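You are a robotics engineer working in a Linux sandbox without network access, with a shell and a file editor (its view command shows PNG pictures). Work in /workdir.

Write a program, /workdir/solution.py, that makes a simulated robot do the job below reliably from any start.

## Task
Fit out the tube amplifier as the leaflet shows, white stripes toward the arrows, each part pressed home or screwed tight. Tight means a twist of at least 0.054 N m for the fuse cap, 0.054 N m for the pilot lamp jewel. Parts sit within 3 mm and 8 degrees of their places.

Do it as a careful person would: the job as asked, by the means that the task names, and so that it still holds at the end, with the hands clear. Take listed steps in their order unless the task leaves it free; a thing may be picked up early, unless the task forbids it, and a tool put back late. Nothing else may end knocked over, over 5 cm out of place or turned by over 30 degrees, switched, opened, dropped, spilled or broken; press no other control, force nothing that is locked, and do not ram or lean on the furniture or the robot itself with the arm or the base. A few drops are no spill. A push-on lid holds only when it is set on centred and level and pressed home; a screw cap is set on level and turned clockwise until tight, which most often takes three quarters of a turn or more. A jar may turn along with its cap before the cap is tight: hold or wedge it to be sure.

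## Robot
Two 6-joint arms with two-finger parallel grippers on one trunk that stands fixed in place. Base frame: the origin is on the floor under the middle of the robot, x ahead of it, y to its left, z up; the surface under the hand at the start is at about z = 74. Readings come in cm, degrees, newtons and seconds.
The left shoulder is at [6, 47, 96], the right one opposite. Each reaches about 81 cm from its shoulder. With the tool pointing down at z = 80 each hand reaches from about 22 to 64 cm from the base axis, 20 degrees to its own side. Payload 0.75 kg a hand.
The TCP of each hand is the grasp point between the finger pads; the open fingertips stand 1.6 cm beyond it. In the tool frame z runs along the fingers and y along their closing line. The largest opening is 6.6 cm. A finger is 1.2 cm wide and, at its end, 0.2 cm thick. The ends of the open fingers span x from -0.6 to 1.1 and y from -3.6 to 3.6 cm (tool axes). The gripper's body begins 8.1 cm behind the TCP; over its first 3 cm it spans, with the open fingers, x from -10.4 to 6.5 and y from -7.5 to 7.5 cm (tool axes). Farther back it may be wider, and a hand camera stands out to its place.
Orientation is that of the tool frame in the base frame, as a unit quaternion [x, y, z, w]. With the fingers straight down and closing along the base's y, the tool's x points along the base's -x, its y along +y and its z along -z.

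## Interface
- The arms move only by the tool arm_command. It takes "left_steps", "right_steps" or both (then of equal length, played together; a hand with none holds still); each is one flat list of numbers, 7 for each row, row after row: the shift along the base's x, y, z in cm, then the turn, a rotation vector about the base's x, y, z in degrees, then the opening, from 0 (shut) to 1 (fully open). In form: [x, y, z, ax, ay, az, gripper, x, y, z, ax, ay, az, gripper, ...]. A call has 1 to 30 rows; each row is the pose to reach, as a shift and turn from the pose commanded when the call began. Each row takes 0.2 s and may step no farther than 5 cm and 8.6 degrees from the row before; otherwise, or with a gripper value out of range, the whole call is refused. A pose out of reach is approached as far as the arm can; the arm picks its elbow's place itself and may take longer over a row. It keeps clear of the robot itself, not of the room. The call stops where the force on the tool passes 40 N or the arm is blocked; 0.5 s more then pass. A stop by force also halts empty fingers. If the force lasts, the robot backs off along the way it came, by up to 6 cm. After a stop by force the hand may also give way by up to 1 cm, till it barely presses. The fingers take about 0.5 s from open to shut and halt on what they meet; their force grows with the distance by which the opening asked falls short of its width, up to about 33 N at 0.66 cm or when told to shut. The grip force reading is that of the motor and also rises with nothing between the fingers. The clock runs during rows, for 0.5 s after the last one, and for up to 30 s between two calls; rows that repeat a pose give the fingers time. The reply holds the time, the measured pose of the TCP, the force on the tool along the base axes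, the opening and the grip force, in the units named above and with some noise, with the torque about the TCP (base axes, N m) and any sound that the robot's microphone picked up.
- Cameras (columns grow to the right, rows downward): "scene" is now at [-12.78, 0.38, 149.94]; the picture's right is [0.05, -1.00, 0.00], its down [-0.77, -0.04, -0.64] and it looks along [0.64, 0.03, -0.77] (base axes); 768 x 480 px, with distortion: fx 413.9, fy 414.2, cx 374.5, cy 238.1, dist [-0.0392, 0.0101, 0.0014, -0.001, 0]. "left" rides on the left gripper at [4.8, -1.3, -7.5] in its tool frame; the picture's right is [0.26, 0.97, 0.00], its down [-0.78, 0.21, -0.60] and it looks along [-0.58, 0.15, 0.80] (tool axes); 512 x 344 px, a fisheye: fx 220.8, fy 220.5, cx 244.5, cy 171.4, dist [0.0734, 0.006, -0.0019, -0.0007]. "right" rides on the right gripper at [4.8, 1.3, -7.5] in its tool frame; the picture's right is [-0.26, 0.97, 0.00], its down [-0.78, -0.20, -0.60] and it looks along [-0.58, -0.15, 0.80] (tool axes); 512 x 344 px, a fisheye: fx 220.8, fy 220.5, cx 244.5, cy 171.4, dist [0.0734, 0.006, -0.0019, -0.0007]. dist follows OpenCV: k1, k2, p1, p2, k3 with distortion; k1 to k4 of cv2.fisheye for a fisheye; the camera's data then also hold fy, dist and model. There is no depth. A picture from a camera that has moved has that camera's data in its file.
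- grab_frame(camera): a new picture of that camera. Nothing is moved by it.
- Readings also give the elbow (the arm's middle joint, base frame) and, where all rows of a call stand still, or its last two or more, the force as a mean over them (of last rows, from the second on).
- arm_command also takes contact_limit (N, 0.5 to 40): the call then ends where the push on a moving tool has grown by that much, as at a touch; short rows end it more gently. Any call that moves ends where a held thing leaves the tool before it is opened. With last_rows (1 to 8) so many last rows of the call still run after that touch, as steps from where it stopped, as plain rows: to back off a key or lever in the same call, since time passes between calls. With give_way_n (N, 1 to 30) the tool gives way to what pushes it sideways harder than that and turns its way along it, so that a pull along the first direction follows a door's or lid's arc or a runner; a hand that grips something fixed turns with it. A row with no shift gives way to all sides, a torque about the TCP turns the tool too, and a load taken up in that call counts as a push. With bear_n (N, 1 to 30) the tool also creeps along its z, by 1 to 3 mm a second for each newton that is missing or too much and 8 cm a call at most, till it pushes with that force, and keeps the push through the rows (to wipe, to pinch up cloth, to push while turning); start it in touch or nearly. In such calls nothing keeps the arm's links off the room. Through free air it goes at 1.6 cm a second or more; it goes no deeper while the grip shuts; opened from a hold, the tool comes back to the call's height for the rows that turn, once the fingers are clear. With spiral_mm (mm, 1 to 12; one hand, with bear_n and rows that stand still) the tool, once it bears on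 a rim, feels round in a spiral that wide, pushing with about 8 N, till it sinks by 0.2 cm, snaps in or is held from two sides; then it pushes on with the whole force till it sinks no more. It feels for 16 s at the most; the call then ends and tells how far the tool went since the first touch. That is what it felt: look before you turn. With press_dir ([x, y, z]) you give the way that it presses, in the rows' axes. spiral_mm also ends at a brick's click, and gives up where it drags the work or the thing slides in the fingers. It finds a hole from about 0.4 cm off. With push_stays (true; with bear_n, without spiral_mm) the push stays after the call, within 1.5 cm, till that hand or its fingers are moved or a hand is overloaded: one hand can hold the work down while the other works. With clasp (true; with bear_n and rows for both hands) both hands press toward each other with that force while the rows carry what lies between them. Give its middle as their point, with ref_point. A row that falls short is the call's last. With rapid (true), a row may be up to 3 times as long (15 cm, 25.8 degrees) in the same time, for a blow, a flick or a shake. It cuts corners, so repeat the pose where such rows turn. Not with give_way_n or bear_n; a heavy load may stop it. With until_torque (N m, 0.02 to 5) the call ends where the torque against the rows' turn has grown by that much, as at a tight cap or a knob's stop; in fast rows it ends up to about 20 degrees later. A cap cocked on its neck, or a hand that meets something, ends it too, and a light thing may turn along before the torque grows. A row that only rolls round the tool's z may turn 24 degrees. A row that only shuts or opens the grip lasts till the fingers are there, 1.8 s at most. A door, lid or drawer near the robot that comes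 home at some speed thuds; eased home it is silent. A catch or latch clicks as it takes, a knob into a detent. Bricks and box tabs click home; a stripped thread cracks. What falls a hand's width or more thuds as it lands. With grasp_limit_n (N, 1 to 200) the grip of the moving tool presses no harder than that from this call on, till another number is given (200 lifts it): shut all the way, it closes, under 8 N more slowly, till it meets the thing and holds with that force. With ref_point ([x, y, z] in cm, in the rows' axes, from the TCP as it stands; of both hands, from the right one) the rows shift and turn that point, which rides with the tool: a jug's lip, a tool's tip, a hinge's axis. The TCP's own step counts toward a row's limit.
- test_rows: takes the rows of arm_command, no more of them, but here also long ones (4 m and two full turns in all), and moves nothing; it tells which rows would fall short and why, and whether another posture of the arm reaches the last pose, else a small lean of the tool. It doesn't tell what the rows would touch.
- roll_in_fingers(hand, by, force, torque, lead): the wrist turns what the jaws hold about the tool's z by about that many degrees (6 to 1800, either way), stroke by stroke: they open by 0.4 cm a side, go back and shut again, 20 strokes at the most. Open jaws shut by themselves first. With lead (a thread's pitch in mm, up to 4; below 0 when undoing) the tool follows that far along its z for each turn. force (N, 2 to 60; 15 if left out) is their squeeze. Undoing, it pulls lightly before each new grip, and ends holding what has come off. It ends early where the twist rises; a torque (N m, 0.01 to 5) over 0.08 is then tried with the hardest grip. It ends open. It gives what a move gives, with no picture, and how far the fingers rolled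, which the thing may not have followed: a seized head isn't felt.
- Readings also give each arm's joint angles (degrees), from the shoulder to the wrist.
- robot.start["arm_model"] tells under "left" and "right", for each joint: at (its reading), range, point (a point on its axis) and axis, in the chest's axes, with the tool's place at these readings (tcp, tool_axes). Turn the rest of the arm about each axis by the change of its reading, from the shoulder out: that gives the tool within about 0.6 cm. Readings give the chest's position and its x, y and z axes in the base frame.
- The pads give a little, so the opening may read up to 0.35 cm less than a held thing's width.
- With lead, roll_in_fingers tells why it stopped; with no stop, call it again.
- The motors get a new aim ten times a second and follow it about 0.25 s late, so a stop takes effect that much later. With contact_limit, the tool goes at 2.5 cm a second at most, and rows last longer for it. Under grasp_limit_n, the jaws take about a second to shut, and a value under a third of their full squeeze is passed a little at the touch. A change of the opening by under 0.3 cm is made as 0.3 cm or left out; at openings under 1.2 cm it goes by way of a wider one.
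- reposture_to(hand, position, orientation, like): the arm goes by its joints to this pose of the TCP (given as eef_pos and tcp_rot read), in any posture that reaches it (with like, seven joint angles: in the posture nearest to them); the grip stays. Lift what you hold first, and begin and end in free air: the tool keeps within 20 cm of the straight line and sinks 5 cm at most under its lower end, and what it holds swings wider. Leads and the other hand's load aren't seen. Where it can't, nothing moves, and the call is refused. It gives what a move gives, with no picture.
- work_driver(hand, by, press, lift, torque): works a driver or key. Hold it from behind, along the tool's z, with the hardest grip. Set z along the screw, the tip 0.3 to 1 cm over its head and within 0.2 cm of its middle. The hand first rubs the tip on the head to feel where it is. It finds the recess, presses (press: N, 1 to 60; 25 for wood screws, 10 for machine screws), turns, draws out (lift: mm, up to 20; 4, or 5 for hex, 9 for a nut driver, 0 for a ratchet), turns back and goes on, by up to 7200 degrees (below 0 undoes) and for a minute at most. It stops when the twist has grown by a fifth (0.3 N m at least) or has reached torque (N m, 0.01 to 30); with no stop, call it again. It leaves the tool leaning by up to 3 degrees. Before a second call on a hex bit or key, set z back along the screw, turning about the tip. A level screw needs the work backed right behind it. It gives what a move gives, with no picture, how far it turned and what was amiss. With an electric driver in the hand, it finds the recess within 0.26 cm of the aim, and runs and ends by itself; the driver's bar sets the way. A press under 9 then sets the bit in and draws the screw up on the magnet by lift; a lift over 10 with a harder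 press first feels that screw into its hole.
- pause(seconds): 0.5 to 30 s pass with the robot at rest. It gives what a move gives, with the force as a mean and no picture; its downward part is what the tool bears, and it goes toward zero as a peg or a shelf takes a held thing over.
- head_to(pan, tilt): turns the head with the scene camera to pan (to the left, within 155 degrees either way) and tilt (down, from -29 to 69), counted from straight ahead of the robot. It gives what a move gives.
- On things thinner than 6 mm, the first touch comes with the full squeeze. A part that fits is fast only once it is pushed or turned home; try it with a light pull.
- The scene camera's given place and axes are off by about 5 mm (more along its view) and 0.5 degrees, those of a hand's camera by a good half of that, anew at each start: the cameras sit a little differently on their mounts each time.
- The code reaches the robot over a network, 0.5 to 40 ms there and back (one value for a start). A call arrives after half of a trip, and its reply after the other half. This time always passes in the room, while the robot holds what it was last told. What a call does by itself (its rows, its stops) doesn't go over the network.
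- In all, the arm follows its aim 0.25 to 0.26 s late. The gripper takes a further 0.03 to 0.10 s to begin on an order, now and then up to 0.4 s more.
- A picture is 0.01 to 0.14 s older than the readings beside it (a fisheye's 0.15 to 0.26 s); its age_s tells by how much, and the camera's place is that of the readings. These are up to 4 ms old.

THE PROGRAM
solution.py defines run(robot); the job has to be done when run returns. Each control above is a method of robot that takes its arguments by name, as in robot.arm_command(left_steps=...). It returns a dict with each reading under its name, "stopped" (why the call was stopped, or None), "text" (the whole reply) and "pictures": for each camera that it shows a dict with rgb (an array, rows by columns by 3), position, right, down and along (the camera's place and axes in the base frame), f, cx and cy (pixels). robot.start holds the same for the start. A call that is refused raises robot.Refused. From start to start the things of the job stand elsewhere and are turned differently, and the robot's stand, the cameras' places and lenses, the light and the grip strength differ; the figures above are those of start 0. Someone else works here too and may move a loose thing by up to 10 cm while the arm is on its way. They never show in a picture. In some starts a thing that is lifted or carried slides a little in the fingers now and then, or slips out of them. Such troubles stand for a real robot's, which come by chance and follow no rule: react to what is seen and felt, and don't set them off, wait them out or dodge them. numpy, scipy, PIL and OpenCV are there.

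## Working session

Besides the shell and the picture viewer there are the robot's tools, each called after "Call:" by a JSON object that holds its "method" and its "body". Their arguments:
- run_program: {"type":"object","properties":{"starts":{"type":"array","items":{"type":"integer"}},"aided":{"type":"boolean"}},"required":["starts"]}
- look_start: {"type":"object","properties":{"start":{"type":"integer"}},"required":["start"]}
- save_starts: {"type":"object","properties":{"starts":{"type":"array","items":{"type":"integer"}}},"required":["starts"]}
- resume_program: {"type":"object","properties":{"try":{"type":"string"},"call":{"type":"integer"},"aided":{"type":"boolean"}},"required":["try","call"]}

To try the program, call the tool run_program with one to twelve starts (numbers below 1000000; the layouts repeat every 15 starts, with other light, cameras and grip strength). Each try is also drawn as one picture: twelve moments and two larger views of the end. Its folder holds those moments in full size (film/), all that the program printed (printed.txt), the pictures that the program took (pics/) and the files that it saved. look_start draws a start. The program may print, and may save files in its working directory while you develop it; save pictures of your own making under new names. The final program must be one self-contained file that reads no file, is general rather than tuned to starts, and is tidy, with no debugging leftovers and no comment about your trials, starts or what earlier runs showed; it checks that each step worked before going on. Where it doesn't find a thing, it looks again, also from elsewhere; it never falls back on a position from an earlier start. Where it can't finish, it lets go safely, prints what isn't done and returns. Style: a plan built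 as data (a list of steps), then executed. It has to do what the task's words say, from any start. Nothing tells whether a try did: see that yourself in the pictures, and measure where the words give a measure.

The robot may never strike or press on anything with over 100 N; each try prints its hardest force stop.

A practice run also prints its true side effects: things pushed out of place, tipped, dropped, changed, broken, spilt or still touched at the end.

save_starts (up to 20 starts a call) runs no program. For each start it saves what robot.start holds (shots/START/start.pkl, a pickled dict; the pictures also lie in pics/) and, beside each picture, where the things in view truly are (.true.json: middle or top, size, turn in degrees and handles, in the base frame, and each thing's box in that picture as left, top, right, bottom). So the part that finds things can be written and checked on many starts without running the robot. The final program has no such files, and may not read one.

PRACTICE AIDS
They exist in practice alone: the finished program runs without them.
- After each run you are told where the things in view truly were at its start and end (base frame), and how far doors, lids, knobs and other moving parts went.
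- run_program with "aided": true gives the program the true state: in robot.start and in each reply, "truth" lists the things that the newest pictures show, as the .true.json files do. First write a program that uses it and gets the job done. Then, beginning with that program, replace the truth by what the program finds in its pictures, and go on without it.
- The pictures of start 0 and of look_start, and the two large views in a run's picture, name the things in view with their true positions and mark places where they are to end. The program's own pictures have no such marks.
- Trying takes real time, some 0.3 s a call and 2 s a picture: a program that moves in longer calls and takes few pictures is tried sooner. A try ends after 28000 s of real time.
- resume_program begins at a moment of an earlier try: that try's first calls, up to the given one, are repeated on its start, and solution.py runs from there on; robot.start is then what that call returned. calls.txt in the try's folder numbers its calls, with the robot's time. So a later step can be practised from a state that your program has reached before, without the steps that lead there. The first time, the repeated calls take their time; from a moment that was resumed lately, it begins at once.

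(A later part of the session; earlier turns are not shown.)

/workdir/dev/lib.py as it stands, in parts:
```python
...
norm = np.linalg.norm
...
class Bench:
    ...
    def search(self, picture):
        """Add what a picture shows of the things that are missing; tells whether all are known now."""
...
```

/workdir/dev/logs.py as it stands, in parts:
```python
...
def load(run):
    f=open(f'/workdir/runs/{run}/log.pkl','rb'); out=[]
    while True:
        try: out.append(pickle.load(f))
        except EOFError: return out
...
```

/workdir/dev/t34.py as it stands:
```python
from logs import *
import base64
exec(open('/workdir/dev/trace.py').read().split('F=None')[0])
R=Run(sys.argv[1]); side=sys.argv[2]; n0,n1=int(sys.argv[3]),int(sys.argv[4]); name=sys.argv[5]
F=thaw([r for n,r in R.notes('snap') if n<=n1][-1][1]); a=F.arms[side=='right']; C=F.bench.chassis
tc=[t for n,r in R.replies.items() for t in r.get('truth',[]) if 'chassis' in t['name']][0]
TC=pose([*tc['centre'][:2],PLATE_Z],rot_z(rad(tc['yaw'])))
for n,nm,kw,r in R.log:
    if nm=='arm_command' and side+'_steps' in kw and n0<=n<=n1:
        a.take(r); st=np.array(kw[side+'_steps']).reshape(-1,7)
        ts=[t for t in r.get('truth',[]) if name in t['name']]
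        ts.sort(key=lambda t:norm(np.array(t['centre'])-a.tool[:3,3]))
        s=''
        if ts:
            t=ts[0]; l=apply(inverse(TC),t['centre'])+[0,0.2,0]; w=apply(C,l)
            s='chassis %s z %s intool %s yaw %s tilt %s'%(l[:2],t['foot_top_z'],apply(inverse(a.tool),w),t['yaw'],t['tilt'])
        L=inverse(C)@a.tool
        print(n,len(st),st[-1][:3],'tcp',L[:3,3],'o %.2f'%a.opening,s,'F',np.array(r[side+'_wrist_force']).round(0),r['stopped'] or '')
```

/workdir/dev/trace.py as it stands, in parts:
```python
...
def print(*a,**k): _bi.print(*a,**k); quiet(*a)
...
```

```bash
cd /workdir; cat src/25_parts.py
```

```text
# ---------------------------------------------------------------- the parts
# A part's frame lies at its foot, z along its axis; its stripe faces -y.

@dataclass(eq=False)
class Kind:
    """A kind of part. Outlines and rings are lists of (radius, height over the foot)."""
    name: str
    hull: list  # its outline
    rings: list  # the circles that show as edges
    solids: list  # the outlines of what is opaque; None if all of it is
    probe: tuple  # log-colour weights, and points on and beside it: (across, away, up) as a camera sees it
    stand: float  # the height of its foot before it is fitted
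    grips: tuple  # the heights at which it may be gripped
    rim: float  # the height of its foot over the top plate where it first meets its seat,
    home: float  # and where it is home
    clarity: float  # how well its edges fit in a good picture
    stripe: tuple = None  # radius, lower and upper end
    fastening: str = "snap"
    short: float = 0.0  # how far over home it is set down, to drop or to be screwed the rest of the way
    lean: float = rad(20)  # the lean of the hand that suits it best
    tint: tuple = None  # the colour weights in which its edges show, if not in plain colour
    hole: float = 0.0  # the radius of its hole in the rack, if that shows round it

    @property
    def height(self):
        return self.hull[-1][1]

    @property
    def radius(self):
        return max(radius for radius, _ in self.hull)

    def radius_at(self, height):
        radii, heights = np.array(self.hull).T
        return np.interp(height, heights + 1e-6 * np.arange(len(heights)), radii)


def circle(radius, height, count=8):
    angles = 2 * np.pi * np.arange(count) / count
    return [(radius * np.cos(angle), radius * np.sin(angle), height) for angle in angles]


def blob(weights, radius, clear, height):
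    return weights, circle(radius, height, 4) + [(0, 0, height)], circle(clear, height)


def column(weights, radius, clear, heights):
    on = [(x, 0, z) for x in (-radius, radius) for z in heights]
    return weights, on, [(x, 0, heights[0]) for x in (-clear, clear)] + [(x, -clear, heights[0] - 1) for x in (-1, 1)]


def disc(radius, height):
    return [(radius, height - 0.03), (radius, height)]


DARK, BLUE, PALE, RED = (-1, 0, 0), (-1, 0, 0.6), (0, 0, 1), (1, -1, 0)
POWER = Kind(
    "power tube", [(1.62, 1.4), (1.62, 3.32), (1.55, 3.32), (1.55, 9.7), (0.94, 10.52), (0, 10.9)],
    [(1.62, 1.4), (1.62, 3.32), (1.26, 4.82), (1.26, 8.94), (1.55, 9.7), (0.94, 10.52)],
    [[(1.62, 1.4), (1.62, 3.32)], [(0.65, 4.82), (0.65, 8.94)], disc(1.26, 4.82), disc(1.26, 8.94),
     [(1.55, 9.7), (0.94, 10.52), (0, 10.9)]],
    column(DARK, 0.8, 2.5, (2, 3, 9.5)), stand=74.8, grips=(6.5, 8.3), rim=1.57, home=0.2, clarity=0.6,
    stripe=(1.69, 1.7, 3.0))
RECTIFIER = Kind(
    "rectifier", [(1.62, 1.4), (1.62, 3.35), (1.42, 3.35), (2.22, 7.85), (2.1, 8.5), (1.45, 10.2), (1.45, 11.55),
                  (1.05, 12.2), (0, 12.4)],
    [(1.62, 1.4), (1.62, 3.35), (1.2, 5.78), (1.2, 9.8), (1.45, 11.55), (1.05, 12.2)],
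    [[(1.62, 1.4), (1.62, 3.35)], [(1.05, 5.78), (1.05, 9.8)], disc(1.2, 9.8), [(1.45, 11.55), (1.05, 12.2), (0, 12.4)]],
    column((0, -1, 0), 0.8, 2.6, (2, 3, 8)), stand=74.8, grips=(10.7,), rim=1.57, home=0.2, clarity=0.65,
    stripe=(1.69, 1.7, 3.0))
CAPACITOR = Kind(
    "capacitor", [(1.61, 1.4), (1.61, 3.27), (1.71, 3.27), (1.71, 8.67), (1.31, 8.87), (0, 8.87)],
    [(1.61, 1.4), (1.71, 3.27), (1.31, 8.87)], None,
    column(BLUE, 0.9, 2.6, (2, 5, 8.5)), stand=74.8, grips=(5.8, 7.4), rim=1.57, home=0.2, clarity=0.7,
    stripe=(1.74, 1.7, 7.0))
PREAMP = Kind(
    "preamp tube", [(1.055, 0.7), (1.055, 4.91), (0.82, 5.45), (0, 5.6)],
    [(1.055, 0.7), (0.86, 2.12), (0.86, 4.09), (1.055, 4.91), (0.82, 5.45)],
    [[(0.45, 2.12), (0.45, 4.09)], disc(0.86, 2.12), disc(0.86, 4.09), [(1.055, 4.91), (0.82, 5.45), (0, 5.6)]],
    column(DARK, 0.3, 1.8, (2, 3, 4)), stand=75.5, grips=(3.6,), rim=1.0, home=0.3, clarity=0.52,
    stripe=(1.09, 0.95, 2.05))
FUSE = Kind(
    "fuse", [(0.3, 0), (0.3, 3.2)], [(0.3, 0), (0.3, 0.6), (0.3, 2.6), (0.3, 3.2)],
    [[(0.3, 0), (0.3, 0.6)], [(0.3, 2.6), (0.3, 3.2)]],
    blob(DARK, 0.1, 1.3, 2.0), stand=74.4, grips=(2.85,), rim=2.1, home=0.0, clarity=0.65, fastening="loose",
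    short=0.6, hole=0.39)
FUSE_CAP = Kind(
    "fuse cap", [(1.0, 0), (1.0, 2.3), (0.87, 2.52)], [(1.0, 0), (0.87, 2.52)], None,
    (DARK, circle(0.6, 0.7, 4) + circle(0.6, 2.2, 4), circle(2.3, 1.3)),
    stand=TABLE_Z, grips=(1.8,), rim=2.1, home=1.16, clarity=0.75, fastening="screw", short=0.19, lean=0.0)
SHIELD = Kind(
    "shield", [(1.38, 0), (1.38, 5.8), (1.22, 6.36)], [(1.38, 0), (1.22, 6.36), (0.61, 6.36)], None,
    (PALE, circle(0.9, 6.35), [(0, 0, 6.35)] * 2 + circle(2.1, 6.35)),
    stand=TABLE_Z, grips=(4.6,), rim=5.9, home=0.0, clarity=0.82)
JEWEL = Kind(
    "jewel", [(1.1, 0), (1.1, 0.9), (0.83, 1.1), (0.68, 1.55), (0.29, 1.84), (0, 1.88)], [(0.83, 1.1)], None,
    blob(RED, 0.35, 1.8, 1.45), stand=TABLE_Z, grips=(0.8,), rim=1.1, home=0.43, clarity=0.5, fastening="screw",
    short=0.17, lean=0.0, tint=(1.5, -1.5, 0))
KNOB = Kind(
    "knob", [(1.56, 0), (1.56, 0.27), (1.18, 0.48), (1.1, 2.04)], [(1.56, 0), (1.56, 0.27), (1.18, 0.48), (1.1, 2.04)],
    None, (PALE, circle(0.6, 2.0), circle(1.8, 2.0)[:5] + circle(3.0, 2.0)[5:]),
    stand=TABLE_Z, grips=(1.45,), rim=1.4, home=0.2, clarity=0.85)
LOOSE_PARTS = {SHIELD: 3, KNOB: 3, FUSE_CAP: 1, JEWEL: 1}
RACK_Z = TABLE_Z + 2.2
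RACKS = [((9.0, 8.5), [(POWER, (-6.4, 5.8)), (POWER, (0, 5.8)), (POWER, (6.4, 5.8)), (POWER, (-6.4, -0.2)),
                       (PREAMP, (0, -0.2)), (PREAMP, (6.4, -0.2)), (PREAMP, (6.4, -5.8))]),
         ((9.0, 5.4), [(CAPACITOR, (-6.5, 2.6)), (RECTIFIER, (0.3, 2.6)), (CAPACITOR, (6.5, 2.6)),
                       (FUSE, (-3.1, -3.1))])]


def probe_map(picture, probe, stand, corner, size, step):
    """How well a probe stands out at each place of a level grid; rows run along x, columns along y."""
    weights, on, beside = probe
    shade = cv2.GaussianBlur(np.log(picture.rgb + 12) @ np.array(weights, np.float32), (0, 0), 0.6)
    x, y = np.meshgrid(*[corner[i] + step * np.arange(round(size[i] / step)) for i in (0, 1)], indexing="ij")
    places = np.stack([x, y, stand + 0 * x], -1)
    away = (places - picture.pose[:3, 3]) * [1, 1, 0]
    away /= norm(away, axis=-1, keepdims=True) + 1e-9
    across = np.cross(away, UP)
    pixels = [picture.project(places + a * across + b * away + c * UP) for a, b, c in on + beside]
    values = np.array([picture.read(where, shade + 20) for where in pixels])
    scores = values[:len(on)].mean(axis=0) - np.sort(values[len(on):], axis=0)[-2]
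    return np.where(picture.inside(pixels[0], 4), scores, -1).astype(np.float32)


def peaks(scores, corner, step, least, apart=2.2):
    """The places where a score map peaks over least, best first."""
    scores, found = scores.copy(), []
    while scores.max() > least and len(found) < 30:
        row, col = np.unravel_index(np.argmax(scores), scores.shape)
        found.append((corner + step * np.array([row, col]), scores[row, col]))
        cv2.circle(scores, (int(col), int(row)), round(apart / step), -9, -1)
    return found


def within(outline, points, margin=0.0):
    """Which points lie inside the body of revolution with this outline."""
    radii, heights = np.array(outline).T
    radius = np.interp(points[..., 2], heights + 1e-6 * np.arange(len(heights)), radii, left=-9, right=-9)
    return np.hypot(points[..., 0], points[..., 1]) < radius + margin


def edges_of(kind, eye, length=0.55):
    """Short pieces of a part's edges as seen from eye (in the part's frame): an array of 4 points each."""
    bearing, away = np.arctan2(eye[1], eye[0]), np.hypot(eye[0], eye[1])
    inner = (np.arange(4) + 0.5) / 4

    def arc(radius, height, start, end):
        count = max(1, round((end - start) * max(radius, 0.53) / length))
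        angle = bearing + start + (end - start) * (np.arange(count)[:, None] + inner) / count
        return list(np.stack([radius * np.cos(angle), radius * np.sin(angle), height + 0 * angle], -1))

    pieces, before = [piece for ring in kind.rings for piece in arc(*ring, 0, 2 * np.pi)], None
    for (r0, z0), (r1, z1) in zip(kind.hull, kind.hull[1:]):
        cosine = (r0 + (r1 - r0) / (z1 - z0 + 1e-6) * (eye[2] - z0)) / away
        graze = np.arccos(np.clip(cosine, -1, 1))
        if before is not None and graze > before + 0.3 and (r0, z0) not in kind.rings:
            pieces += arc(r0, z0, before, graze) + arc(r0, z0, -graze, -before)
        if abs(cosine) < 0.95 and z1 - z0 > 0.2:
            count = max(1, round((z1 - z0) / (1.5 * length)))
            share = (np.arange(count)[:, None] + inner) / count
            radius, height = r0 + share * (r1 - r0), z0 + share * (z1 - z0)
            for angle in (bearing - graze, bearing + graze):
                pieces += list(np.stack([radius * np.cos(angle), radius * np.sin(angle), height], -1))
        before = graze
    pieces = np.array(pieces)
    ends = pieces[:, [0, 3]]
    sight = (eye - ends) / norm(eye - ends, axis=-1, keepdims=True)
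    rays = ends[:, :, None] + sight[:, :, None] * (0.1 * np.arange(1, 13) ** 1.7)[:, None]
    hidden = np.any([within(solid, rays, -0.03) for solid in kind.solids or [kind.hull]], axis=(0, 2, 3))
    return pieces[~hidden & (pieces[:, 0, 2] >= kind.rings[0][1])]


FINGER_SECTIONS = [(1.6, -0.15, 0.85, 0.0, 0.2), (0.0, -0.8, 1.2, 0.1, 1.0), (-2.0, -1.6, 1.7, 0.3, 1.7),
                   (-4.0, -2.4, 2.1, 0.55, 2.4), (-5.7, -3.0, 2.5, 0.75, 2.8)]


def finger_points(opening):
    """The corners of each of the two fingers in the tool frame; a section lists z and the spans in x and y."""
    one = np.array([(x, opening / 2 + y, z) for z, x0, x1, y0, y1 in FINGER_SECTIONS
                    for x in (x0, x1) for y in (y0, y1)])
    return one, one * [1, -1, 1]


def behind_fingers(picture, points, tool, opening):
    """Which points may be hidden by the fingers of a hand."""
    pixels, hidden = picture.project(points), np.zeros(points.shape[:-1], bool)
    for finger in finger_points(opening):
        corners = apply(tool, finger)
        mask = np.zeros(picture.gray.shape, np.uint8)
        shape = cv2.convexHull(np.clip(picture.project(corners), -2000, 2000).round().astype(np.int32))
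        cv2.fillConvexPoly(mask, shape, 1)
        cv2.polylines(mask, [shape], True, 1, 3)
        columns, rows = np.clip(np.round(pixels), 0, np.array(mask.shape[::-1]) - 1).astype(int).T
        nearest = norm(corners - picture.pose[:3, 3], axis=1).min()
        hidden |= (mask[rows, columns].T > 0) & (norm(points - picture.pose[:3, 3], axis=-1) > nearest)
    return hidden


EDGE_STEP = 0.5


def edge_evidence(picture, pieces, reach, tint=None):
    """For pieces of edge: the normals in the picture, and how likely an edge is at each offset along them."""
    pixels = picture.project(pieces)
    along = pixels[:, -1] - pixels[:, 0]
    normals = along[:, ::-1] * [1, -1] / (norm(along, axis=1, keepdims=True) + 1e-9)
    offsets = EDGE_STEP * np.arange(-round(reach / EDGE_STEP) - 3, round(reach / EDGE_STEP) + 4)
    colours = picture.read(pixels[:, :, None] + normals[:, None, None] * offsets[:, None], picture.rgb).mean(axis=1)
    if tint:
        colours = colours @ np.array(tint)[:, None]
    slope = norm(colours[:, 4:] - colours[:, :-4], axis=2)
    before, here, after = slope[:, :-2], slope[:, 1:-1], slope[:, 2:]
    peak = (here > before) & (here >= after)
    place = offsets[3:-3] + EDGE_STEP * np.where(peak, (before - after) / (2 * (before - 2 * here + after) - 1e-6), 0)
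    strength = np.where(peak, here ** 2 / (here ** 2 + 14.0 ** 2), 0)
    return normals, place, strength


def fit_part(kind, guess, pictures, freedom, others=(), floor=0.0):
    """Fit a part's edges to pictures. freedom lists the steps (6 numbers each) by which the guess may be off.

    Returns the pose, how well the edges fit (0 to 1), and the covariance of the steps' sizes.
    """
    if kind.hole and floor == RACK_Z:
        kind = replace(kind, rings=kind.rings + [(kind.hole, floor - kind.stand + 0.01)])
    freedom, amounts = np.array(freedom, float), np.zeros(len(freedom))
    random = np.random.default_rng(0)
    for stage in range(3):
        frame, shifts, places, strengths = nudged(guess, amounts @ freedom), [], [], []
        for picture in pictures:
            local = edges_of(kind, apply(inverse(frame), picture.pose[:3, 3]))
            pieces = apply(frame, local)
            seen = (picture.inside(picture.project(pieces), 3) & (pieces[..., 2] > floor)
                    & ~hidden_by(picture, pieces, others))
            local, pieces = local[seen.all(axis=1)], pieces[seen.all(axis=1)]
            if len(pieces) >= 4:
                middles = local.mean(axis=1)
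                moves = np.array([picture.project(apply(nudged(frame, 0.01 * step), middles))
                                  - picture.project(apply(frame, middles)) for step in freedom]) / 0.01
                reach = 2.5 * norm(moves, axis=(0, 2)).max() + 2 if stage == 0 else 3
                normals, place, strength = edge_evidence(picture, pieces, min(reach, 40), kind.tint)
                shifts.append(np.sum(moves * normals, axis=2).T)
                places.append(place), strengths.append(strength)
        if not shifts:
            return guess, 0.0, np.eye(len(freedom))
        width = max(place.shape[1] for place in places)
        place, strength = (np.vstack([np.pad(a, ((0, 0), (0, width - a.shape[1]))) for a in arrays])
                           for arrays in (places, strengths))
        shift, change = np.vstack(shifts), np.zeros(len(freedom))
        if stage == 0:
            change = best_of_many(shift, place, strength, random)
        for blur in (1.0, 0.8, 0.6, 0.6):
            misses = place - (shift @ change)[:, None]
            shares = strength * np.exp(-0.5 * (misses / blur) ** 2)
            weights = shares.sum(axis=1) / (shares.sum(axis=1) + 0.15) / 0.6 ** 2
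            pull = np.sum(shares * misses, axis=1) / (shares.sum(axis=1) + 1e-9)
            information = (shift.T * weights) @ shift + np.eye(len(freedom))
            change += np.linalg.solve(information, shift.T @ (weights * pull) - amounts - change)
        amounts += change
    return nudged(guess, amounts @ freedom), shares.max(axis=1).mean(), np.linalg.inv(information)


def best_of_many(shift, place, strength, random):
    """The sizes of the steps at which most edge pieces meet an edge, by ever finer random search."""
    offsets = np.arange(-45, 45.1, EDGE_STEP)
    trials, scatter = np.zeros((1, shift.shape[1])), np.eye(shift.shape[1]) * 1.2
    order = np.argsort(-strength, axis=1)[:, :16]
    place, strength = np.take_along_axis(place, order, 1), np.take_along_axis(strength, order, 1)
    coarse = max(1.0, 0.2 * np.median(norm(shift, axis=1)))
    for blur in np.geomspace(coarse, 0.7, 4):
        likely = np.max(strength[..., None] * np.exp(-0.5 * ((place[..., None] - offsets) / blur) ** 2), axis=1)
        trials = np.vstack([trials, trials[random.integers(len(trials), size=2500)]
                            + random.normal(size=(2500, len(scatter))) @ scatter.T])
        index = np.clip(np.round((trials @ shift.T - offsets[0]) / EDGE_STEP), 0, len(offsets) - 1).astype(int)
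        scores = likely[np.arange(len(shift)), index].sum(axis=1) - 0.4 * np.sum(trials ** 2, axis=1)
        trials = trials[np.argsort(-scores)[:40]]
        scatter = np.linalg.cholesky(np.linalg.inv(shift.T @ shift / len(shift) / (0.5 * blur) ** 2
                                                   + 6 * np.eye(len(scatter))))
    return trials[0]


def level_freedom(spread):
    return spread * np.eye(6)[:2]


STRIPE_WIDTH = 0.41
STRIPE_WEIGHTS = np.array([7.4, -10.3, -2.4, 2.7, 1.3, -3.6])  # log-odds for each of the signs


def stripe_signs(kind, frame, picture, others):
    """What speaks for and against the stripe at each degree round a part, counted from -y; 0 where unseen."""
    radius, low, high = kind.stripe
    angles, heights = np.meshgrid(rad(np.arange(-90, 270)), np.r_[low - 0.4, np.linspace(low, high, 12), high + 0.35])
    points = apply(frame, np.stack([radius * np.cos(angles), radius * np.sin(angles), heights], -1))
    pixels, eye = picture.project(points), apply(inverse(frame), picture.pose[:3, 3])
    seen = (picture.inside(pixels) & ~hidden_by(picture, points, others))[1:-1]
    sight = eye[:2] - radius * np.c_[np.cos(angles[0]), np.sin(angles[0])]
    facing = np.interp(abs(wrap(np.arctan2(sight[:, 1], sight[:, 0]) - angles[0])), rad([48, 64]), [1, 0])
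    whole = np.log(picture.read(pixels, picture.rgb) + 12)
    shade, half = whole[1:-1], np.degrees(STRIPE_WIDTH / 2 / radius)

    def at(values, *shares):
        return np.array([np.roll(values, -round(share * half), axis=1) for share in shares])

    rows = at(seen, -1.3, 0, 1.3).all(axis=0)

    def mean(values):
        return np.einsum("srd...,rd->d...", values, rows / np.maximum(rows.sum(axis=0), 1)) / len(values)

    def unlike(colours, scale):
        return 1 - scale ** 2 / (np.sum((colours - paint) ** 2, axis=-1) + scale ** 2)

    across, along = (np.sum((step * gaussian_filter(shade, (0.8, half / 8, 0), order, mode="nearest")) ** 2, axis=-1)
                     for order, step in (((0, 1, 0), half), ((1, 0, 0), 5.5 * STRIPE_WIDTH / (high - low))))
    total = across + along + 0.09 ** 2
    paint = mean(at(shade, -0.55, 0, 0.55))
    rises = [np.mean(paint - mean(at(shade, share)), axis=-1) for share in (-1.5, 1.5)]
    signs = [2 * mean(at(across / total, -1, 1)), mean(at((across + along) / total, -0.4, 0, 0.4)),
             mean(unlike(at(shade, -0.55, 0, 0.55), 0.08)),
             2 * unlike(at(whole[[0, -1]], -0.5, 0, 0.5), 0.1).mean(axis=(0, 1)),
             np.tanh(np.minimum(*rises) / 0.6), np.ones(360)]
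    return np.array(signs).T * (facing * (rows.sum(axis=0) >= 5))[:, None]


def hidden_by(picture, points, others):
    """Which points may be hidden by fingers or by other parts."""
    hidden = np.zeros(points.shape[:-1], bool)
    for tool, opening in picture.hands:
        hidden |= behind_fingers(picture, points, tool, opening)
    for other in others:
        local, eye = apply(inverse(other.frame), points), apply(inverse(other.frame), picture.pose[:3, 3])
        way = eye - local
        share = -np.sum(local[..., :2] * way[..., :2], axis=-1) / np.sum(way[..., :2] ** 2, axis=-1)
        for slack in np.array([-0.7, 0, 0.7]) * other.kind.radius / np.hypot(eye[0], eye[1]):
            hidden |= within(other.kind.hull, local + np.clip(share + slack, 0, 1)[..., None] * way, 0.1)
    return hidden
```

```bash
cd /workdir; cat > dev/yaws.py <<'E'
import sys,glob,re,collections
import numpy as np
D=collections.defaultdict(list)
for d in sorted(sum([glob.glob('/workdir/runs/%s*'%a) for a in sys.argv[1:]],[])):
    k=None
    for l in open(d+'/trace.txt'):
        m=re.match(r'\[(\d+)\] ===== (\S+)',l)
        if m: k=m[2]
        if ' END' in l and k in('power','rectifier','capacitor','preamp'):
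            m=re.search(r'yaw (-?\d+) tilt (\d+)',l)
            if m: D[k].append((int(m[1]),int(m[2])))
for k,v in D.items():
    y=np.array(v); print(k,len(y),'yaw',dict(sorted(collections.Counter(y[:,0].tolist()).items())),'tilt',dict(sorted(collections.Counter(y[:,1].tolist()).items())))
E
python3 dev/yaws.py 034; python3 dev/yaws.py 032; cat dev/t49.py; cat dev/t50.py; cat dev/th.py
```

```text
power 32 yaw {-5: 1, -2: 4, -1: 6, 0: 12, 1: 8, 6: 1} tilt {0: 32}
rectifier 8 yaw {-2: 1, -1: 2, 0: 5} tilt {0: 8}
capacitor 16 yaw {-3: 2, -1: 4, 0: 5, 1: 5} tilt {0: 3, 1: 4, 2: 5, 3: 2, 4: 2}
preamp 23 yaw {-1: 8, 0: 6, 1: 7, 2: 2} tilt {0: 23}
power 27 yaw {-5: 1, -1: 10, 0: 14, 2: 2} tilt {0: 27}
rectifier 7 yaw {0: 5, 1: 1, 2: 1} tilt {0: 7}
capacitor 15 yaw {-5: 1, -2: 2, -1: 8, 0: 3, 3: 1} tilt {0: 2, 1: 6, 2: 3, 3: 2, 4: 2}
preamp 25 yaw {-2: 1, -1: 3, 0: 10, 1: 5, 2: 2, 3: 3, 154: 1} tilt {0: 24, 90: 1}
from logs import *
out=[]
for run in sorted(os.listdir('/workdir/runs')):
    if run[:3] not in('027','032') or run=='032_start74': continue
    R=Run(run)
    for n,(kn,frame,r,others) in R.notes('stripe'):
        kind=KINDS[kn]; t=R.truth(n,kind,frame[:3,3])
        if t is None or n not in R.looks or t['tilt']>5: continue
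        p=R.pic(n); oth=[NS(kind=KINDS[k],frame=f) for k,f in others]
        true=np.degrees(wrap(rad(t['yaw'])-yaw_of(frame)))
        s=stripe_signs(kind,frame,p,oth)@STRIPE_WEIGHTS
        eye=apply(inverse(frame),p.pose[:3,3]); ang=np.degrees(wrap(rad(true-90)-np.arctan2(eye[1],eye[0])))
        out.append(dict(run=run,n=n,kind=kn,s=s,true=true,ang=ang,dist=norm(eye[:2]),z=eye[2],inhand=frame[2,3]>kind.stand+0.5,place=frame[:3,3],frame=frame,eye=eye))
pickle.dump(out,open('/tmp/S49.pkl','wb')); print(len(out))
from logs import *
D=pickle.load(open('/tmp/S49.pkl','rb'))
for d in D:
    o=gaussian_filter(np.maximum(maximum_filter1d(d['s'],5,mode='wrap'),-3),1.5,mode='wrap'); near=round(d['true'])+np.arange(-14,15); v=o[near%360]
    k=near[np.argmax(v)]+np.arange(-9,10); d['e']=np.average(k,weights=np.exp(o[k%360]/3))-d['true']; d['v']=v.max()
for hand in (False,True):
  for kinds in (('power tube',),('rectifier','capacitor'),('preamp tube',)):
    for lo,hi in ((0,25),(25,45),(45,60),(60,75),(75,95)):
        E=[d for d in D if d['inhand']==hand and d['kind'] in kinds and lo<=abs(d['ang'])<hi]
        G=[d for d in E if d['v']>3]
        if G: e=np.array([d['e']*np.sign(d['ang']) for d in G]); print('hand' if hand else 'insp',kinds[0][:4],lo,hi,'n',len(E),len(G),'v %.1f'%np.median([d['v'] for d in G]),'bias %.1f sd %.1f max %.1f'%(e.mean(),e.std(),abs(e).max()))
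print()
for d in D:
    if abs(d['ang'])<50 and d['v']>3 and abs(d['e'])>4.5: print(d['run'],d['n'],d['kind'][:4],'hand' if d['inhand'] else '','ang %.0f dist %.0f z %.0f v %.1f e %.1f'%(d['ang'],d['dist'],d['z'],d['v'],d['e']))
for k in ('rectifier','capacitor'):
    G=[d for d in D if d['kind']==k and d['v']>3 and 22<abs(d['ang'])<55]; print(k,len(G),np.mean([d['e']*np.sign(d['ang']) for d in G]),np.mean([abs(d['ang']) for d in G]))
from logs import *
import lib,io
def thaw(b,robot=None):
    class U(pickle.Unpickler):
        def persistent_load(s,i): return KINDS[i[1]] if i[0]=='kind' else getattr(lib,i[1]) if i[0]=='class' else robot
    return U(io.BytesIO(b)).load()
def state(R,n=0): return thaw([r for m,r in R.notes('snap') if m>=n][0][1])
def trueC(R):
    c=[t for t in R.log[0][3]['truth'] if 'chassis' in t['name']][0]; return c
```

```bash
cd /workdir; for r in 034_start78 034_start79; do grep -B16 -E "END.*yaw (-5|6) " runs/$r/trace.txt | cut -c1-200; done; grep -B14 -E "END.*yaw (-5) " runs/032*/trace.txt | cut -c18-200; sed -n 60,90p dev/logs.py
```

```text
[42] survey 19 [49.97 -0.53] [('shield', [30.2, 19.3]), ('shield', [38.7, 25.6]), ('shield', [30.4, 34.4]), ('knob', [38.4, -27.3]), ('knob', [41.5, -38.9]), ('knob', [28.8, -12.8]), ('fuse c', [42.6,
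[42] ===== power tube (2.8999999999999986, 1.0)
[54] choose left [58.42 28.37 74.8 ] cost 0.8 h 8.3 lean 36 head -72 turn 16 sure 11.8 views 2 
[56]  locate 1 True 0.55 [58.4  28.34] TRUE d [ 0.02 -0.18  0.  ] yaw -16 tilt 0
[58]  locate 1 True 0.53 [58.43 28.26] TRUE d [-0.07 -0.2   0.  ] yaw -16 tilt 0
[58]  locate 2 True 0.52 [58.41 28.32] TRUE d [-0.01 -0.18  0.  ] yaw -16 tilt 0
[60]  lower h 0.05 off [-0.05 -0.01] rot [-0.2  0.4  0.2] F [0.9, 0.8, 4.4]
[61]  took opening 2.92 of 3.10 pad off [-0.05 -0.01  0.04]
[64]   stripe 0 turn 0 sure 11.5
[64]  view fits 0.52 0.55  moved [ 0.14  0.03 -0.09] marks 15 at [2.56 0.93 2.75] yaw 0.1 tilt [ 0.6 -0.3] TRUE d [ 0.17 -0.23 -0.15] yaw 6 tilt 1
[67]  view fits 0.52 0.51  moved [ 0.19  0.01 -0.12] marks 14 at [2.98 1.   3.07] yaw 0.0 tilt [ 0.2 -0.1] TRUE d [ 0.08 -0.16 -0.17] yaw 6 tilt 0
[77]  lower h 0.28 off [ 0.09 -0.08] rot [0.7 1.  0.3] F [-17.7, 18.9, 3.9]
   [79] heard: snap
[80]  pressed [2.72 0.91 0.31] yaw 0.0 tilt [1.7 0.8] ['snap']
[83]  END fit 0.46 [0.01 0.01 0.32] tilt 1.2 marks 11 TRUE d [-0.05 -0.22  0.  ] yaw 6 tilt 0
   [76] heard: snap
[77]  pressed [2.98 1.07 0.23] yaw -0.8 tilt [-0.5 -0.2] ['snap']
[80]  END fit 0.54 [0.02 0.02 0.52] tilt 0.5 marks None TRUE d [ 0.02 -0.15  0.  ] yaw 0 tilt 0
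[80] ===== power tube (-2.9000000000000004, 1.0)
[82] choose left [63.04 26.18 74.8 ] cost 0.4 h 8.3 lean 30 head -72 turn 19 sure 10.2 views 1 
[84]  locate 1 True 0.56 [63.   26.33] TRUE d [ 0.02 -0.34  0.  ] yaw -18 tilt 0
[86]  locate 1 True 0.54 [63.03 26.27] TRUE d [-0.04 -0.37  0.  ] yaw -18 tilt 0
[86]  locate 2 True 0.54 [63.02 26.3 ] TRUE d [-0.01 -0.36  0.  ] yaw -18 tilt 0
[88]  lower h -0.07 off [0.08 0.04] rot [-0.   0.1  0.2] F [6.6, -1.0, 4.5]
[89]  took opening 2.94 of 3.10 pad off [ 0.07  0.03 -0.08]
[92]   stripe -2 turn -2 sure 13.4
[92]  view fits 0.45 0.49  moved [-0.   -0.1  -0.03] marks 15 at [-2.9   1.01  4.06] yaw -2.2 tilt [-0.5  0.2] TRUE d [ 0.01 -0.26 -0.06] yaw -7 tilt 1
[94]  view fits 0.48 0.51  moved [-0.   -0.08 -0.01] marks 18 at [-2.82  0.85  3.16] yaw -0.2 tilt [-0.1 -0.2] TRUE d [ 0.04 -0.2  -0.16] yaw -5 tilt 0
[107]  lower h 0.36 off [-0.    0.01] rot [-0.5 -1.2  0.2] F [13.3, -12.0, -0.4]
   [111] heard: snap
[112]  pressed [-2.88  1.09  0.25] yaw 0.5 tilt [-0.7 -1.2] ['snap']
[115]  END fit 0.48 [-0.01  0.02  0.11] tilt 0.4 marks 18 TRUE d [ 0.01 -0.15  0.  ] yaw -5 tilt 0
trace.txt-[99]  locate 1 True 0.46 [62.97 40.61] TRUE d [-0.05 -0.36  0.  ] yaw 46 tilt 0
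trace.txt-[99]  locate 2 True 0.42 [62.87 40.62] TRUE d [-0.04 -0.27  0.  ] yaw 46 tilt 0
trace.txt-[101]  lower h -0.04 off [-0.07  0.06] rot [-0.1  0.4  0.1] F [-4.3, 0.7, 3.3]
trace.txt-[102]  took opening 2.94 of 3.10 pad off [-0.11  0.06 -0.11]
trace.txt-[105]   stripe -1 turn -1 sure 16.3
trace.txt-[105]  view None fits 0.34 0.42 moved [-0.07  0.07  0.35]  marks [26] at [-3.24  0.8   4.15] yaw -1.1 tilt [-1.7 -0.6] TRUE d [ 0.06 -0.19 -0.35] yaw -7 tilt 0
trace.txt-[107]   stripe -1 turn -1 sure 22.4
trace.txt-[107]  view None fits 0.40 0.45 moved [-0.02  0.11  0.1 ]  marks [26] at [-3.15  1.01  2.82] yaw -1.2 tilt [2.3 0.8] TRUE d [ 0.28 -0.11 -0.22] yaw -7 tilt 2
trace.txt-[113]  lower h 2.32 off [ 0.18 -0.15] rot [-0.7 -0.4  0.2] F [10.2, -11.2, -3.2]
trace.txt-[117]   stripe -1 turn -1 sure 24.8
trace.txt-[117]  view None fits 0.34 0.46 moved [-0.07  0.07  0.31]  marks [25] at [-2.91  0.95  3.26] yaw -1.1 tilt [-1.4 -0.4] TRUE d [ 0.03 -0.15 -0.36] yaw -6 tilt 0
trace.txt-[128]  lower h 0.38 off [ 0.07 -0.15] rot [-0.7  0.4 -0.4] F [-13.9, 14.3, 9.8]
trace.txt-   [130] heard: snap
trace.txt-[131]  pressed [-2.93  0.84  0.53] yaw -0.2 tilt [-0.3  0.7] ['snap']
trace.txt:[134]  END fit 0.42 [-0.05  0.03  0.56] tilt 1.0 marks 25 TRUE d [ 0.03 -0.2   0.  ] yaw -5 tilt 0

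trace.txt-[271] ===== capacitor (12.2, -4.4)
trace.txt-[271] choose right [ 58.81 -24.75  74.8 ] cost 0.1 h 7.4 lean 18 head 24 turn -55 sure 11.7 views 3 
trace.txt-[273]  locate 1 True 0.81 [ 58.74 -24.81] TRUE d [ 0.1  -0.34  0.  ] yaw 55 tilt 0
trace.txt-[275]  locate 1 True 0.75 [ 58.74 -24.8 ] TRUE d [ 0.1  -0.34  0.  ] yaw 55 tilt 0
trace.txt-[275]  locate 2 True 0.78 [ 58.74 -24.81] TRUE d [ 0.1  -0.34  0.  ] yaw 55 tilt 0
trace.txt-[277]  lower h 0.00 off [-0.08 -0.06] rot [0.3 0.7 0.1] F [-1.6, -0.4, 3.0]
trace.txt-[278]  took opening 3.37 of 3.42 pad off [-0.03 -0.08 -0.05]
trace.txt-[281]   stripe -0 turn -0 sure 14.6
trace.txt-[281]  view None fits 0.68 0.68 moved [ 0.01 -0.02 -0.1 ]  marks [None] at [12.21 -4.43  3.81] yaw -0.2 tilt [-0.3  0.1] TRUE d [ 0.03 -0.3  -0.11] yaw -5 tilt 0
trace.txt-[283]   stripe -1 turn -1 sure 19.3
trace.txt-[283]  view None fits 0.70 0.70 moved [-0.   -0.04 -0.1 ]  marks [None] at [12.22 -4.53  2.94] yaw -1.1 tilt [-0.2  0.3] TRUE d [ 0.03 -0.2  -0.04] yaw -5 tilt 0
trace.txt-[292]  lower h 0.53 off [0.06 0.08] rot [-0.8  0.9 -0.4] F [-12.1, -12.2, 10.9]
trace.txt-   [296] heard: snap
trace.txt-[297]  pressed [12.17 -4.41  0.29] yaw -0.6 tilt [-0.7  1.2] ['snap']
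trace.txt:[300]  END fit 0.74 [-0.04  0.04  0.13] tilt 1.5 marks None TRUE d [-0.05 -0.13  0.  ] yaw -5 tilt 1
        s.name=run=run if '_' in run else [os.path.basename(r) for r in glob.glob('/workdir/runs/*_start'+run)][-1]
        s.log=load(run); s.P=pictures(run,s.log); s.looks={n:r for n,nm,k,r in s.log if nm=='note:look'}
        s.replies={n:r for n,nm,k,r in s.log if not nm.startswith('note')}
    def notes(s,name): return [(n,r) for n,nm,k,r in s.log if nm=='note:'+name]
    def pic(s,n):
        p=getpic(s.P[n])
        if n in s.looks: _,p.pose,p.hands=s.looks[n]; p.tool,p.opening=p.hands[0]
        return p
    def truth(s,n,kind,place):
        ts=[t for t in s.replies[n].get('truth',[]) if TN[kind] in t['name'] and norm(np.array(t['centre'][:2])-place[:2])<2.5]
        return ts[0] if ts else None
```

```bash
cd /workdir/dev; sed -i "s/not in('027','032')/not in('027','032','034')/" t49.py; python3 t49.py; cat > t53.py <<'E'
from logs import *
D=pickle.load(open('/tmp/S49.pkl','rb'))
def show(run,place,n1):
    print(run,place)
    for d in D:
        if d['run']==run and d['n']<=n1 and (norm(d['place'][:2]-place)<1.5 or (d['inhand'] and d['n']==n1)):
            o=gaussian_filter(np.maximum(maximum_filter1d(d['s'],5,mode='wrap'),-3),1.5,mode='wrap'); t=round(d['true'])
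            print(' ',d['n'],'ang %4.0f dist %2.0f z %2.0f'%(d['ang'],d['dist'],d['z']),' '.join('%4.1f'%o[(t+k)%360] for k in range(-16,17,2)))
show('034_start78',[58.42,28.37],64); show('034_start79',[63.04,26.18],92); show('032_start68',[62.9,40.6],105); show('034_start82',[60.75,-28.8],252)
for r in ('032_start66','032_start67','032_start68','032_start71','032_start72','032_start73','032_start77'):
    if any(norm(d['place'][:2]-[58.8,-24.8])<1 and d['run']==r for d in D): show(r,[58.8,-24.8],281)
E
python3 t53.py; python3 t50.py
```

```text
1837
034_start78 [58.42, 28.37]
  44 ang   38 dist 14 z 12  0.0  0.0  0.0  0.0  0.0  0.0  0.0  0.0  0.0  0.0  0.0  0.0  0.0  0.0  0.0  0.0  0.0
  46 ang    8 dist 10 z 14  0.0  0.0  0.0  0.0  0.0  0.0  0.0  0.0  0.0  0.0  0.0  0.0  0.0  0.0  0.0  0.0  0.0
  48 ang   13 dist 15 z 12  0.0  0.0  0.0  0.0  0.0  0.0  0.0  0.0  0.0  0.0  0.0  0.0  0.0  0.0  0.0  0.0  0.0
  50 ang   45 dist 19 z 19  1.0 -0.2 -0.4  0.2  0.9  2.7  4.2  4.7  4.7  4.3  3.0  1.6  1.0  1.0  0.9  0.6  0.2
  52 ang   12 dist 13 z 16  2.6  2.1  1.2  0.6  1.0  3.7  6.8  8.3  8.5  8.3  7.1  3.8  0.7  0.5  0.9  1.4  2.5
  54 ang  -18 dist 12 z 12  3.5  2.2  1.1  0.4  0.5  3.6  7.1  8.4  8.6  8.3  6.8  3.3  0.1  0.3  1.2  1.7  2.3
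  64 ang   65 dist  9 z 13 -0.2 -0.1  0.0  0.0  0.0  0.0  0.0  0.0  0.0  0.0  0.0  0.0  0.0  0.0  0.0  0.0  0.0
034_start79 [63.04, 26.18]
  44 ang   39 dist 15 z 12  0.0  0.0  0.0  0.0  0.0  0.0  0.0  0.0  0.0  0.0  0.0  0.0  0.0  0.0  0.0  0.0  0.0
  46 ang    8 dist 10 z 14  0.0  0.0  0.0  0.0  0.0  0.0  0.0  0.0  0.0  0.0  0.0  0.0  0.0  0.0  0.0  0.0  0.0
  48 ang   46 dist 19 z 19  1.1 -0.5 -1.7 -1.2  1.5  4.5  6.2  6.9  6.8  5.7  3.6  1.7  1.1  1.0  0.8  0.4  0.1
  50 ang   -3 dist 12 z 15  4.9  3.8  1.9 -0.3 -1.0  3.2  8.5 10.6 10.9 10.2  7.3  1.7 -1.6 -0.6  1.2  1.9  2.3
  82 ang   63 dist 15 z 17  0.0  0.0  0.0  0.0  0.0  0.0  0.0  0.0  0.0  0.0  0.0  0.0  0.0  0.0  0.0  0.0  0.0
  92 ang   37 dist  8 z 14  2.8  2.4  1.2 -0.5 -0.8  3.4  8.3 10.7 11.5 11.3  9.0  4.3  1.3  0.7  0.5  0.2  0.0
032_start68 [62.9, 40.6]
  44 ang   13 dist  7 z 15  3.0  2.5  1.6  0.7 -0.5  0.3  5.1 10.0 12.2 12.2  9.9  5.0  0.4 -1.1 -0.4  2.5  6.1
  46 ang  -16 dist 14 z 12  3.5  2.6  1.3  0.0  0.5  4.5  8.4  9.7  9.8  9.3  6.8  2.1 -1.2 -1.0  0.8  2.7  4.0
  48 ang    2 dist 13 z 16  3.8  2.2  0.4 -0.2  0.5  3.5  6.8  8.3  8.7  8.7  7.8  4.9  1.1  0.2  0.7  0.9  1.2
  50 ang   89 dist 12 z 16  0.0  0.0  0.0  0.0  0.0  0.0  0.0  0.0  0.0  0.0  0.0  0.0  0.0  0.0  0.0  0.0  0.0
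  52 ang  110 dist 13 z 12  0.0  0.0  0.0  0.0  0.0  0.0  0.0  0.0  0.0  0.0  0.0  0.0  0.0  0.0  0.0  0.0  0.0
  54 ang  130 dist 13 z 11  0.0  0.0  0.0  0.0  0.0  0.0  0.0  0.0  0.0  0.0  0.0  0.0  0.0  0.0  0.0  0.0  0.0
  56 ang   81 dist  6 z 19  0.0  0.0  0.0  0.0  0.0  0.0  0.0  0.0  0.0  0.0  0.0  0.0  0.0  0.0  0.0  0.0  0.0
  58 ang    9 dist  8 z 21  0.8  0.7  0.7  0.6  0.4 -0.6 -0.9  1.5  3.5  4.1  4.1  3.4  1.0 -1.8 -2.7 -1.8 -0.3
  60 ang   48 dist  7 z 19  0.0  0.0  0.0  0.0  0.0  0.0  0.0  0.0  0.0  0.0  0.0  0.0  0.0  0.0  0.0  0.0  0.0
  62 ang  -15 dist 15 z 15  3.5  2.9  2.1  1.4  0.9  2.8  6.4  8.2  8.6  8.5  7.7  5.0  0.8 -1.0 -0.7  0.4  1.8
  105 ang   36 dist  7 z 13  3.8  2.1  0.5  0.2  2.9  5.9  7.4  8.0  7.9  6.9  4.7  1.6  0.4  0.6  0.9  0.8  0.4
034_start82 [60.75, -28.8]
  220 ang   34 dist 10 z 12  2.3  2.6  2.0  0.3  0.2  3.4  6.7  8.4  8.8  8.5  6.2  2.5  0.6  1.0  1.4  1.4  1.2
  222 ang    4 dist 11 z 12  2.3  1.9  1.3 -0.3 -0.6  3.2  7.9  9.9 10.4  9.6  6.1  0.8 -1.3  0.3  1.5  2.2  2.4
  252 ang  -30 dist  7 z 14  0.6  0.6  0.3 -0.5 -0.5  2.6  7.0  9.6  9.9  8.6  5.6  1.4 -0.5  0.6  1.5  1.8  1.8
032_start68 [58.8, -24.8]
  235 ang   56 dist 11 z 12  2.1  2.2  2.1  1.6  0.9  0.6  0.3  0.1  0.0  0.0  0.0  0.0  0.0  0.0  0.0  0.0  0.0
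  237 ang   26 dist 11 z 13  2.9  2.7  1.9  0.8 -0.3  0.3  4.0  7.5  9.0  9.4  8.9  6.4  1.9 -0.2  0.8  1.7  2.1
  239 ang   -4 dist 11 z 12  2.4  2.0  1.4  0.5 -0.3  1.9  6.0  8.2  8.7  8.3  6.3  2.2 -0.5  0.5  2.5  3.3  3.5
  281 ang   40 dist  7 z 15  0.8  0.8  0.7  0.7  0.7  1.1  2.2  3.5  4.0  3.9  3.3  2.2  0.9  0.2  0.0  0.0  0.0
insp powe 0 25 n 321 242 v 10.1 bias -0.4 sd 2.8 max 17.2
insp powe 25 45 n 117 79 v 8.3 bias 0.0 sd 1.9 max 14.3
insp powe 45 60 n 81 22 v 5.1 bias -3.8 sd 5.5 max 16.5
insp rect 0 25 n 123 117 v 10.0 bias -0.0 sd 0.8 max 2.4
insp rect 25 45 n 25 25 v 8.8 bias 0.7 sd 0.9 max 1.9
insp rect 45 60 n 2 1 v 3.2 bias -14.6 sd 0.0 max 14.6
insp prea 0 25 n 180 167 v 5.6 bias -0.2 sd 0.8 max 2.6
insp prea 25 45 n 107 60 v 5.3 bias -0.5 sd 1.3 max 3.8
insp prea 45 60 n 70 7 v 3.5 bias -2.0 sd 0.8 max 3.1
hand powe 0 25 n 45 45 v 12.1 bias -0.2 sd 0.8 max 2.0
hand powe 25 45 n 78 78 v 11.5 bias -0.2 sd 1.9 max 13.9
hand powe 45 60 n 21 4 v 5.6 bias -1.1 sd 0.8 max 2.3
hand rect 0 25 n 57 55 v 11.2 bias 0.0 sd 0.7 max 1.7
hand rect 25 45 n 62 62 v 9.5 bias -0.1 sd 0.9 max 2.4
hand rect 45 60 n 4 1 v 3.7 bias -14.8 sd 0.0 max 14.8
hand prea 0 25 n 87 86 v 8.9 bias 0.0 sd 1.4 max 4.1
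hand prea 25 45 n 24 24 v 9.7 bias -0.4 sd 1.5 max 4.0

027_start61 74 powe  ang -14 dist 12 z 9 v 4.4 e 16.4
027_start65 45 powe  ang 21 dist 15 z 18 v 4.8 e -15.3
027_start65 51 powe  ang -28 dist 11 z 9 v 4.1 e -14.3
027_start69 45 powe  ang 16 dist 14 z 16 v 3.8 e -11.4
027_start69 51 powe  ang 12 dist 14 z 10 v 3.2 e -17.2
032_start66 48 powe  ang -1 dist 5 z 16 v 4.0 e 17.2
032_start67 50 powe  ang 33 dist 21 z 11 v 7.8 e -4.9
032_start67 54 powe  ang 3 dist 12 z 12 v 6.4 e 14.6
032_start71 172 powe hand ang 39 dist 9 z 11 v 10.1 e -13.9
032_start72 229 capa hand ang -49 dist 7 z 14 v 3.7 e 14.8
034_start81 75 powe  ang 25 dist 9 z 21 v 5.7 e -8.2
034_start85 50 powe  ang -3 dist 5 z 16 v 3.6 e 15.2
rectifier 38 -0.07055496641738718 29.514631338068074
capacitor 71 0.01673090530983718 31.336274045714482
```

```bash
cd /workdir/dev; python3 t34.py 034_start78 left 57 68 power | cut -c1-230;  python3 t34.py 034_start79 left 85 95 power | cut -c1-230; python3 t34.py 034_start82 right 244 254 capac | cut -c1-230; python3 t34.py 032_start68 right 274 282 capac | cut -c1-230
```

```text
57 9 [ 0.01  0.   -3.83] tcp [-26.6   14.72   5.46] o 4.30 chassis [-26.19  14.77] z [74.8, 85.7] intool [ 2.52 -0.01  4.18] yaw -93.0 tilt 0 F [4. 0. 6.] 
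59 3 [ 0.03 -0.06 -0.45] tcp [-26.56  14.77   5.02] o 4.30 chassis [-26.19  14.77] z [74.8, 85.7] intool [ 2.3  -0.03  3.79] yaw -93.0 tilt 0 F [4. 1. 4.] 
60 3 [-0.03 -0.04 -0.45] tcp [-26.53  14.67   4.53] o 4.30 chassis [-26.19  14.77] z [74.8, 85.7] intool [2.04 0.09 3.38] yaw -93.0 tilt 0 F [1. 1. 4.] 
61 4 [0. 0. 0.] tcp [-26.53  14.67   4.52] o 2.92 chassis [-26.19  14.77] z [74.8, 85.7] intool [1.97 0.1  3.29] yaw -93.0 tilt 0 F [2. 1. 6.] 
62 9 [ 0.51 -0.02  5.71] tcp [-26.64  14.78   7.39] o 2.92 chassis [-26.37  14.91] z [77.6, 88.6] intool [2.04 0.13 3.32] yaw -93.0 tilt 1 F [-1. -0. -8.] 
63 24 [ -7.83 -31.77   3.49] tcp [ 2.44  0.78 12.13] o 2.88 chassis [2.73 0.9 ] z [82.2, 93.1] intool [2.11 0.03 3.56] yaw -71.0 tilt 1 F [-4.  3. -1.] 
65 5 [ 0.3  -0.14 -0.26] tcp [ 2.69  0.91 12.6 ] o 2.88 chassis [2.97 1.05] z [82.6, 93.6] intool [2.13 0.06 3.52] yaw -71.0 tilt 0 F [-19.  18.  -3.] 
66 3 [-0.04 -0.02 -0.32] tcp [ 2.76  0.88 12.48] o 2.88 chassis [3.07 1.03] z [82.5, 93.4] intool [2.08 0.08 3.53] yaw -71.0 tilt 0 F [-12.  11.   0.] 
68 3 [-0.01  0.01 -0.47] tcp [ 2.72  0.85 11.72] o 2.88 chassis [2.95 0.96] z [81.7, 92.7] intool [2.16 0.08 3.52] yaw -71.0 tilt 1 F [-16.  14.  -2.] 
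85 9 [ 0.06  0.27 -3.8 ] tcp [-29.43  13.35   5.36] o 4.29 chassis [-29.18  13.31] z [74.8, 85.7] intool [ 2.16 -0.08  4.25] yaw -107.0 tilt 0 F [-4. -0.  4.] 
87 3 [ 0.07 -0.03 -0.45] tcp [-29.43  13.39   4.88] o 4.29 chassis [-29.18  13.31] z [74.8, 85.7] intool [ 1.93 -0.13  3.82] yaw -107.0 tilt 0 F [-2.  1.  4.] 
88 3 [ 0.03 -0.04 -0.35] tcp [-29.43  13.48   4.45] o 4.29 chassis [-29.18  13.31] z [74.8, 85.7] intool [ 1.76 -0.23  3.43] yaw -107.0 tilt 0 F [ 7. -1.  4.] 
89 4 [0. 0. 0.] tcp [-29.42  13.47   4.44] o 2.94 chassis [-29.18  13.31] z [74.8, 85.8] intool [ 1.71 -0.22  3.33] yaw -107.0 tilt 1 F [-9.  0.  4.] 
90 9 [ 0.43 -0.05  5.86] tcp [-29.56  13.48   7.39] o 2.91 chassis [-29.38  13.31] z [77.8, 88.7] intool [ 1.76 -0.2   3.36] yaw -112.0 tilt 0 F [-2.  0. -8.] 
91 23 [-12.62 -26.28   2.42] tcp [-3.11  0.88 13.28] o 2.89 chassis [-2.89  0.95] z [83.6, 94.5] intool [ 1.73 -0.08  3.48] yaw -96.0 tilt 1 F [ 5. -4.  5.] 
93 6 [-0.02 -0.06 -0.96] tcp [-2.95  0.71 12.36] o 2.89 chassis [-2.79  0.85] z [82.6, 93.6] intool [ 1.71 -0.03  3.47] yaw -94.0 tilt 0 F [ 4. -3.  5.] 
95 3 [ 0.15  0.02 -0.68] tcp [-3.08  0.8  11.41] o 2.89 chassis [-2.99  0.95] z [81.7, 92.6] intool [1.68 0.02 3.43] yaw -93.0 tilt 1 F [-10.  10.   0.] 
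244 8 [ 0.05  0.03 -2.67] tcp [27.84 12.01  4.65] o 4.60 chassis [28.  11.7] z [74.8, 83.7] intool [1.79 0.27 4.73] yaw -55.0 tilt 0 F [6. 1. 5.] 
246 3 [-0.08  0.21 -0.45] tcp [27.8  11.86  3.73] o 4.60 chassis [28.  11.7] z [74.8, 83.7] intool [1.48 0.05 3.86] yaw -55.0 tilt 0 F [-14.  -4.   2.] 
247 3 [ 0.13  0.01 -0.07] tcp [27.78 11.81  3.51] o 4.60 chassis [28.  11.7] z [74.8, 83.7] intool [ 1.42 -0.    3.65] yaw -55.0 tilt 0 F [-20.  -5.   0.] 
248 3 [0.18 0.02 0.03] tcp [27.72 12.09  3.51] o 4.60 chassis [28.  11.7] z [74.8, 83.7] intool [1.58 0.29 3.6 ] yaw -55.0 tilt 0 F [3. 0. 3.] 
249 4 [0. 0. 0.] tcp [27.7  12.08  3.5 ] o 3.37 chassis [28.  11.8] z [74.8, 83.8] intool [1.51 0.19 3.5 ] yaw -55.0 tilt 1 F [-2. -1.  3.] 
250 9 [ 0.44 -0.07  5.43] tcp [27.77 12.15  6.38] o 3.37 chassis [28.1 11.8] z [77.6, 86.6] intool [1.57 0.26 3.57] yaw -56.0 tilt 1 F [ 4.  1. -8.] 
251 19 [-11.66  13.63   2.97] tcp [14.63  1.   12.32] o 3.37 chassis [14.8  0.8] z [83.6, 92.6] intool [ 1.42 -0.02  3.56] yaw -94.0 tilt 1 F [4. 2. 5.] 
253 7 [-0.1   0.13 -1.01] tcp [14.5   0.91 11.02] o 3.37 chassis [14.7  0.8] z [82.4, 91.3] intool [ 1.38 -0.05  3.57] yaw -94.0 tilt 0 F [5. 3. 4.] 
274 8 [-0.01 -0.18 -2.67] tcp [26.11  9.39  4.63] o 4.67 chassis [26.23  9.29] z [74.8, 83.7] intool [ 1.68 -0.09  4.74] yaw -33.0 tilt 0 F [2. 2. 4.] 
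276 3 [ 0.03 -0.03 -0.45] tcp [26.27  9.48  4.22] o 4.67 chassis [26.23  9.29] z [74.8, 83.7] intool [1.58 0.1  4.34] yaw -33.0 tilt 0 F [3. 2. 5.] 
277 3 [-0.06  0.12 -0.45] tcp [26.2   9.35  3.65] o 4.67 chassis [26.23  9.29] z [74.8, 83.7] intool [ 1.28 -0.05  3.84] yaw -33.0 tilt 0 F [-2. -0.  3.] 
278 4 [0. 0. 0.] tcp [26.22  9.38  3.6 ] o 3.37 chassis [26.24  9.39] z [74.8, 83.7] intool [ 1.18 -0.04  3.72] yaw -34.0 tilt 0 F [3. 0. 6.] 
279 9 [0.58 0.13 5.8 ] tcp [26.23  9.31  6.49] o 3.37 chassis [26.33  9.29] z [77.7, 86.6] intool [ 1.22 -0.11  3.69] yaw -33.0 tilt 0 F [-1. -0. -8.] 
280 27 [-14.86  13.32   2.95] tcp [12.14 -4.47 12.31] o 3.37 chassis [12.24 -4.53] z [83.3, 92.2] intool [ 1.22 -0.1   3.92] yaw -93.0 tilt 0 F [2. 2. 4.] 
282 6 [ 0.07 -0.1  -0.82] tcp [12.15 -4.54 11.45] o 3.37 chassis [12.24 -4.53] z [82.5, 91.4] intool [ 1.17 -0.06  3.98] yaw -93.0 tilt 0 F [0. 2. 4.] 
```

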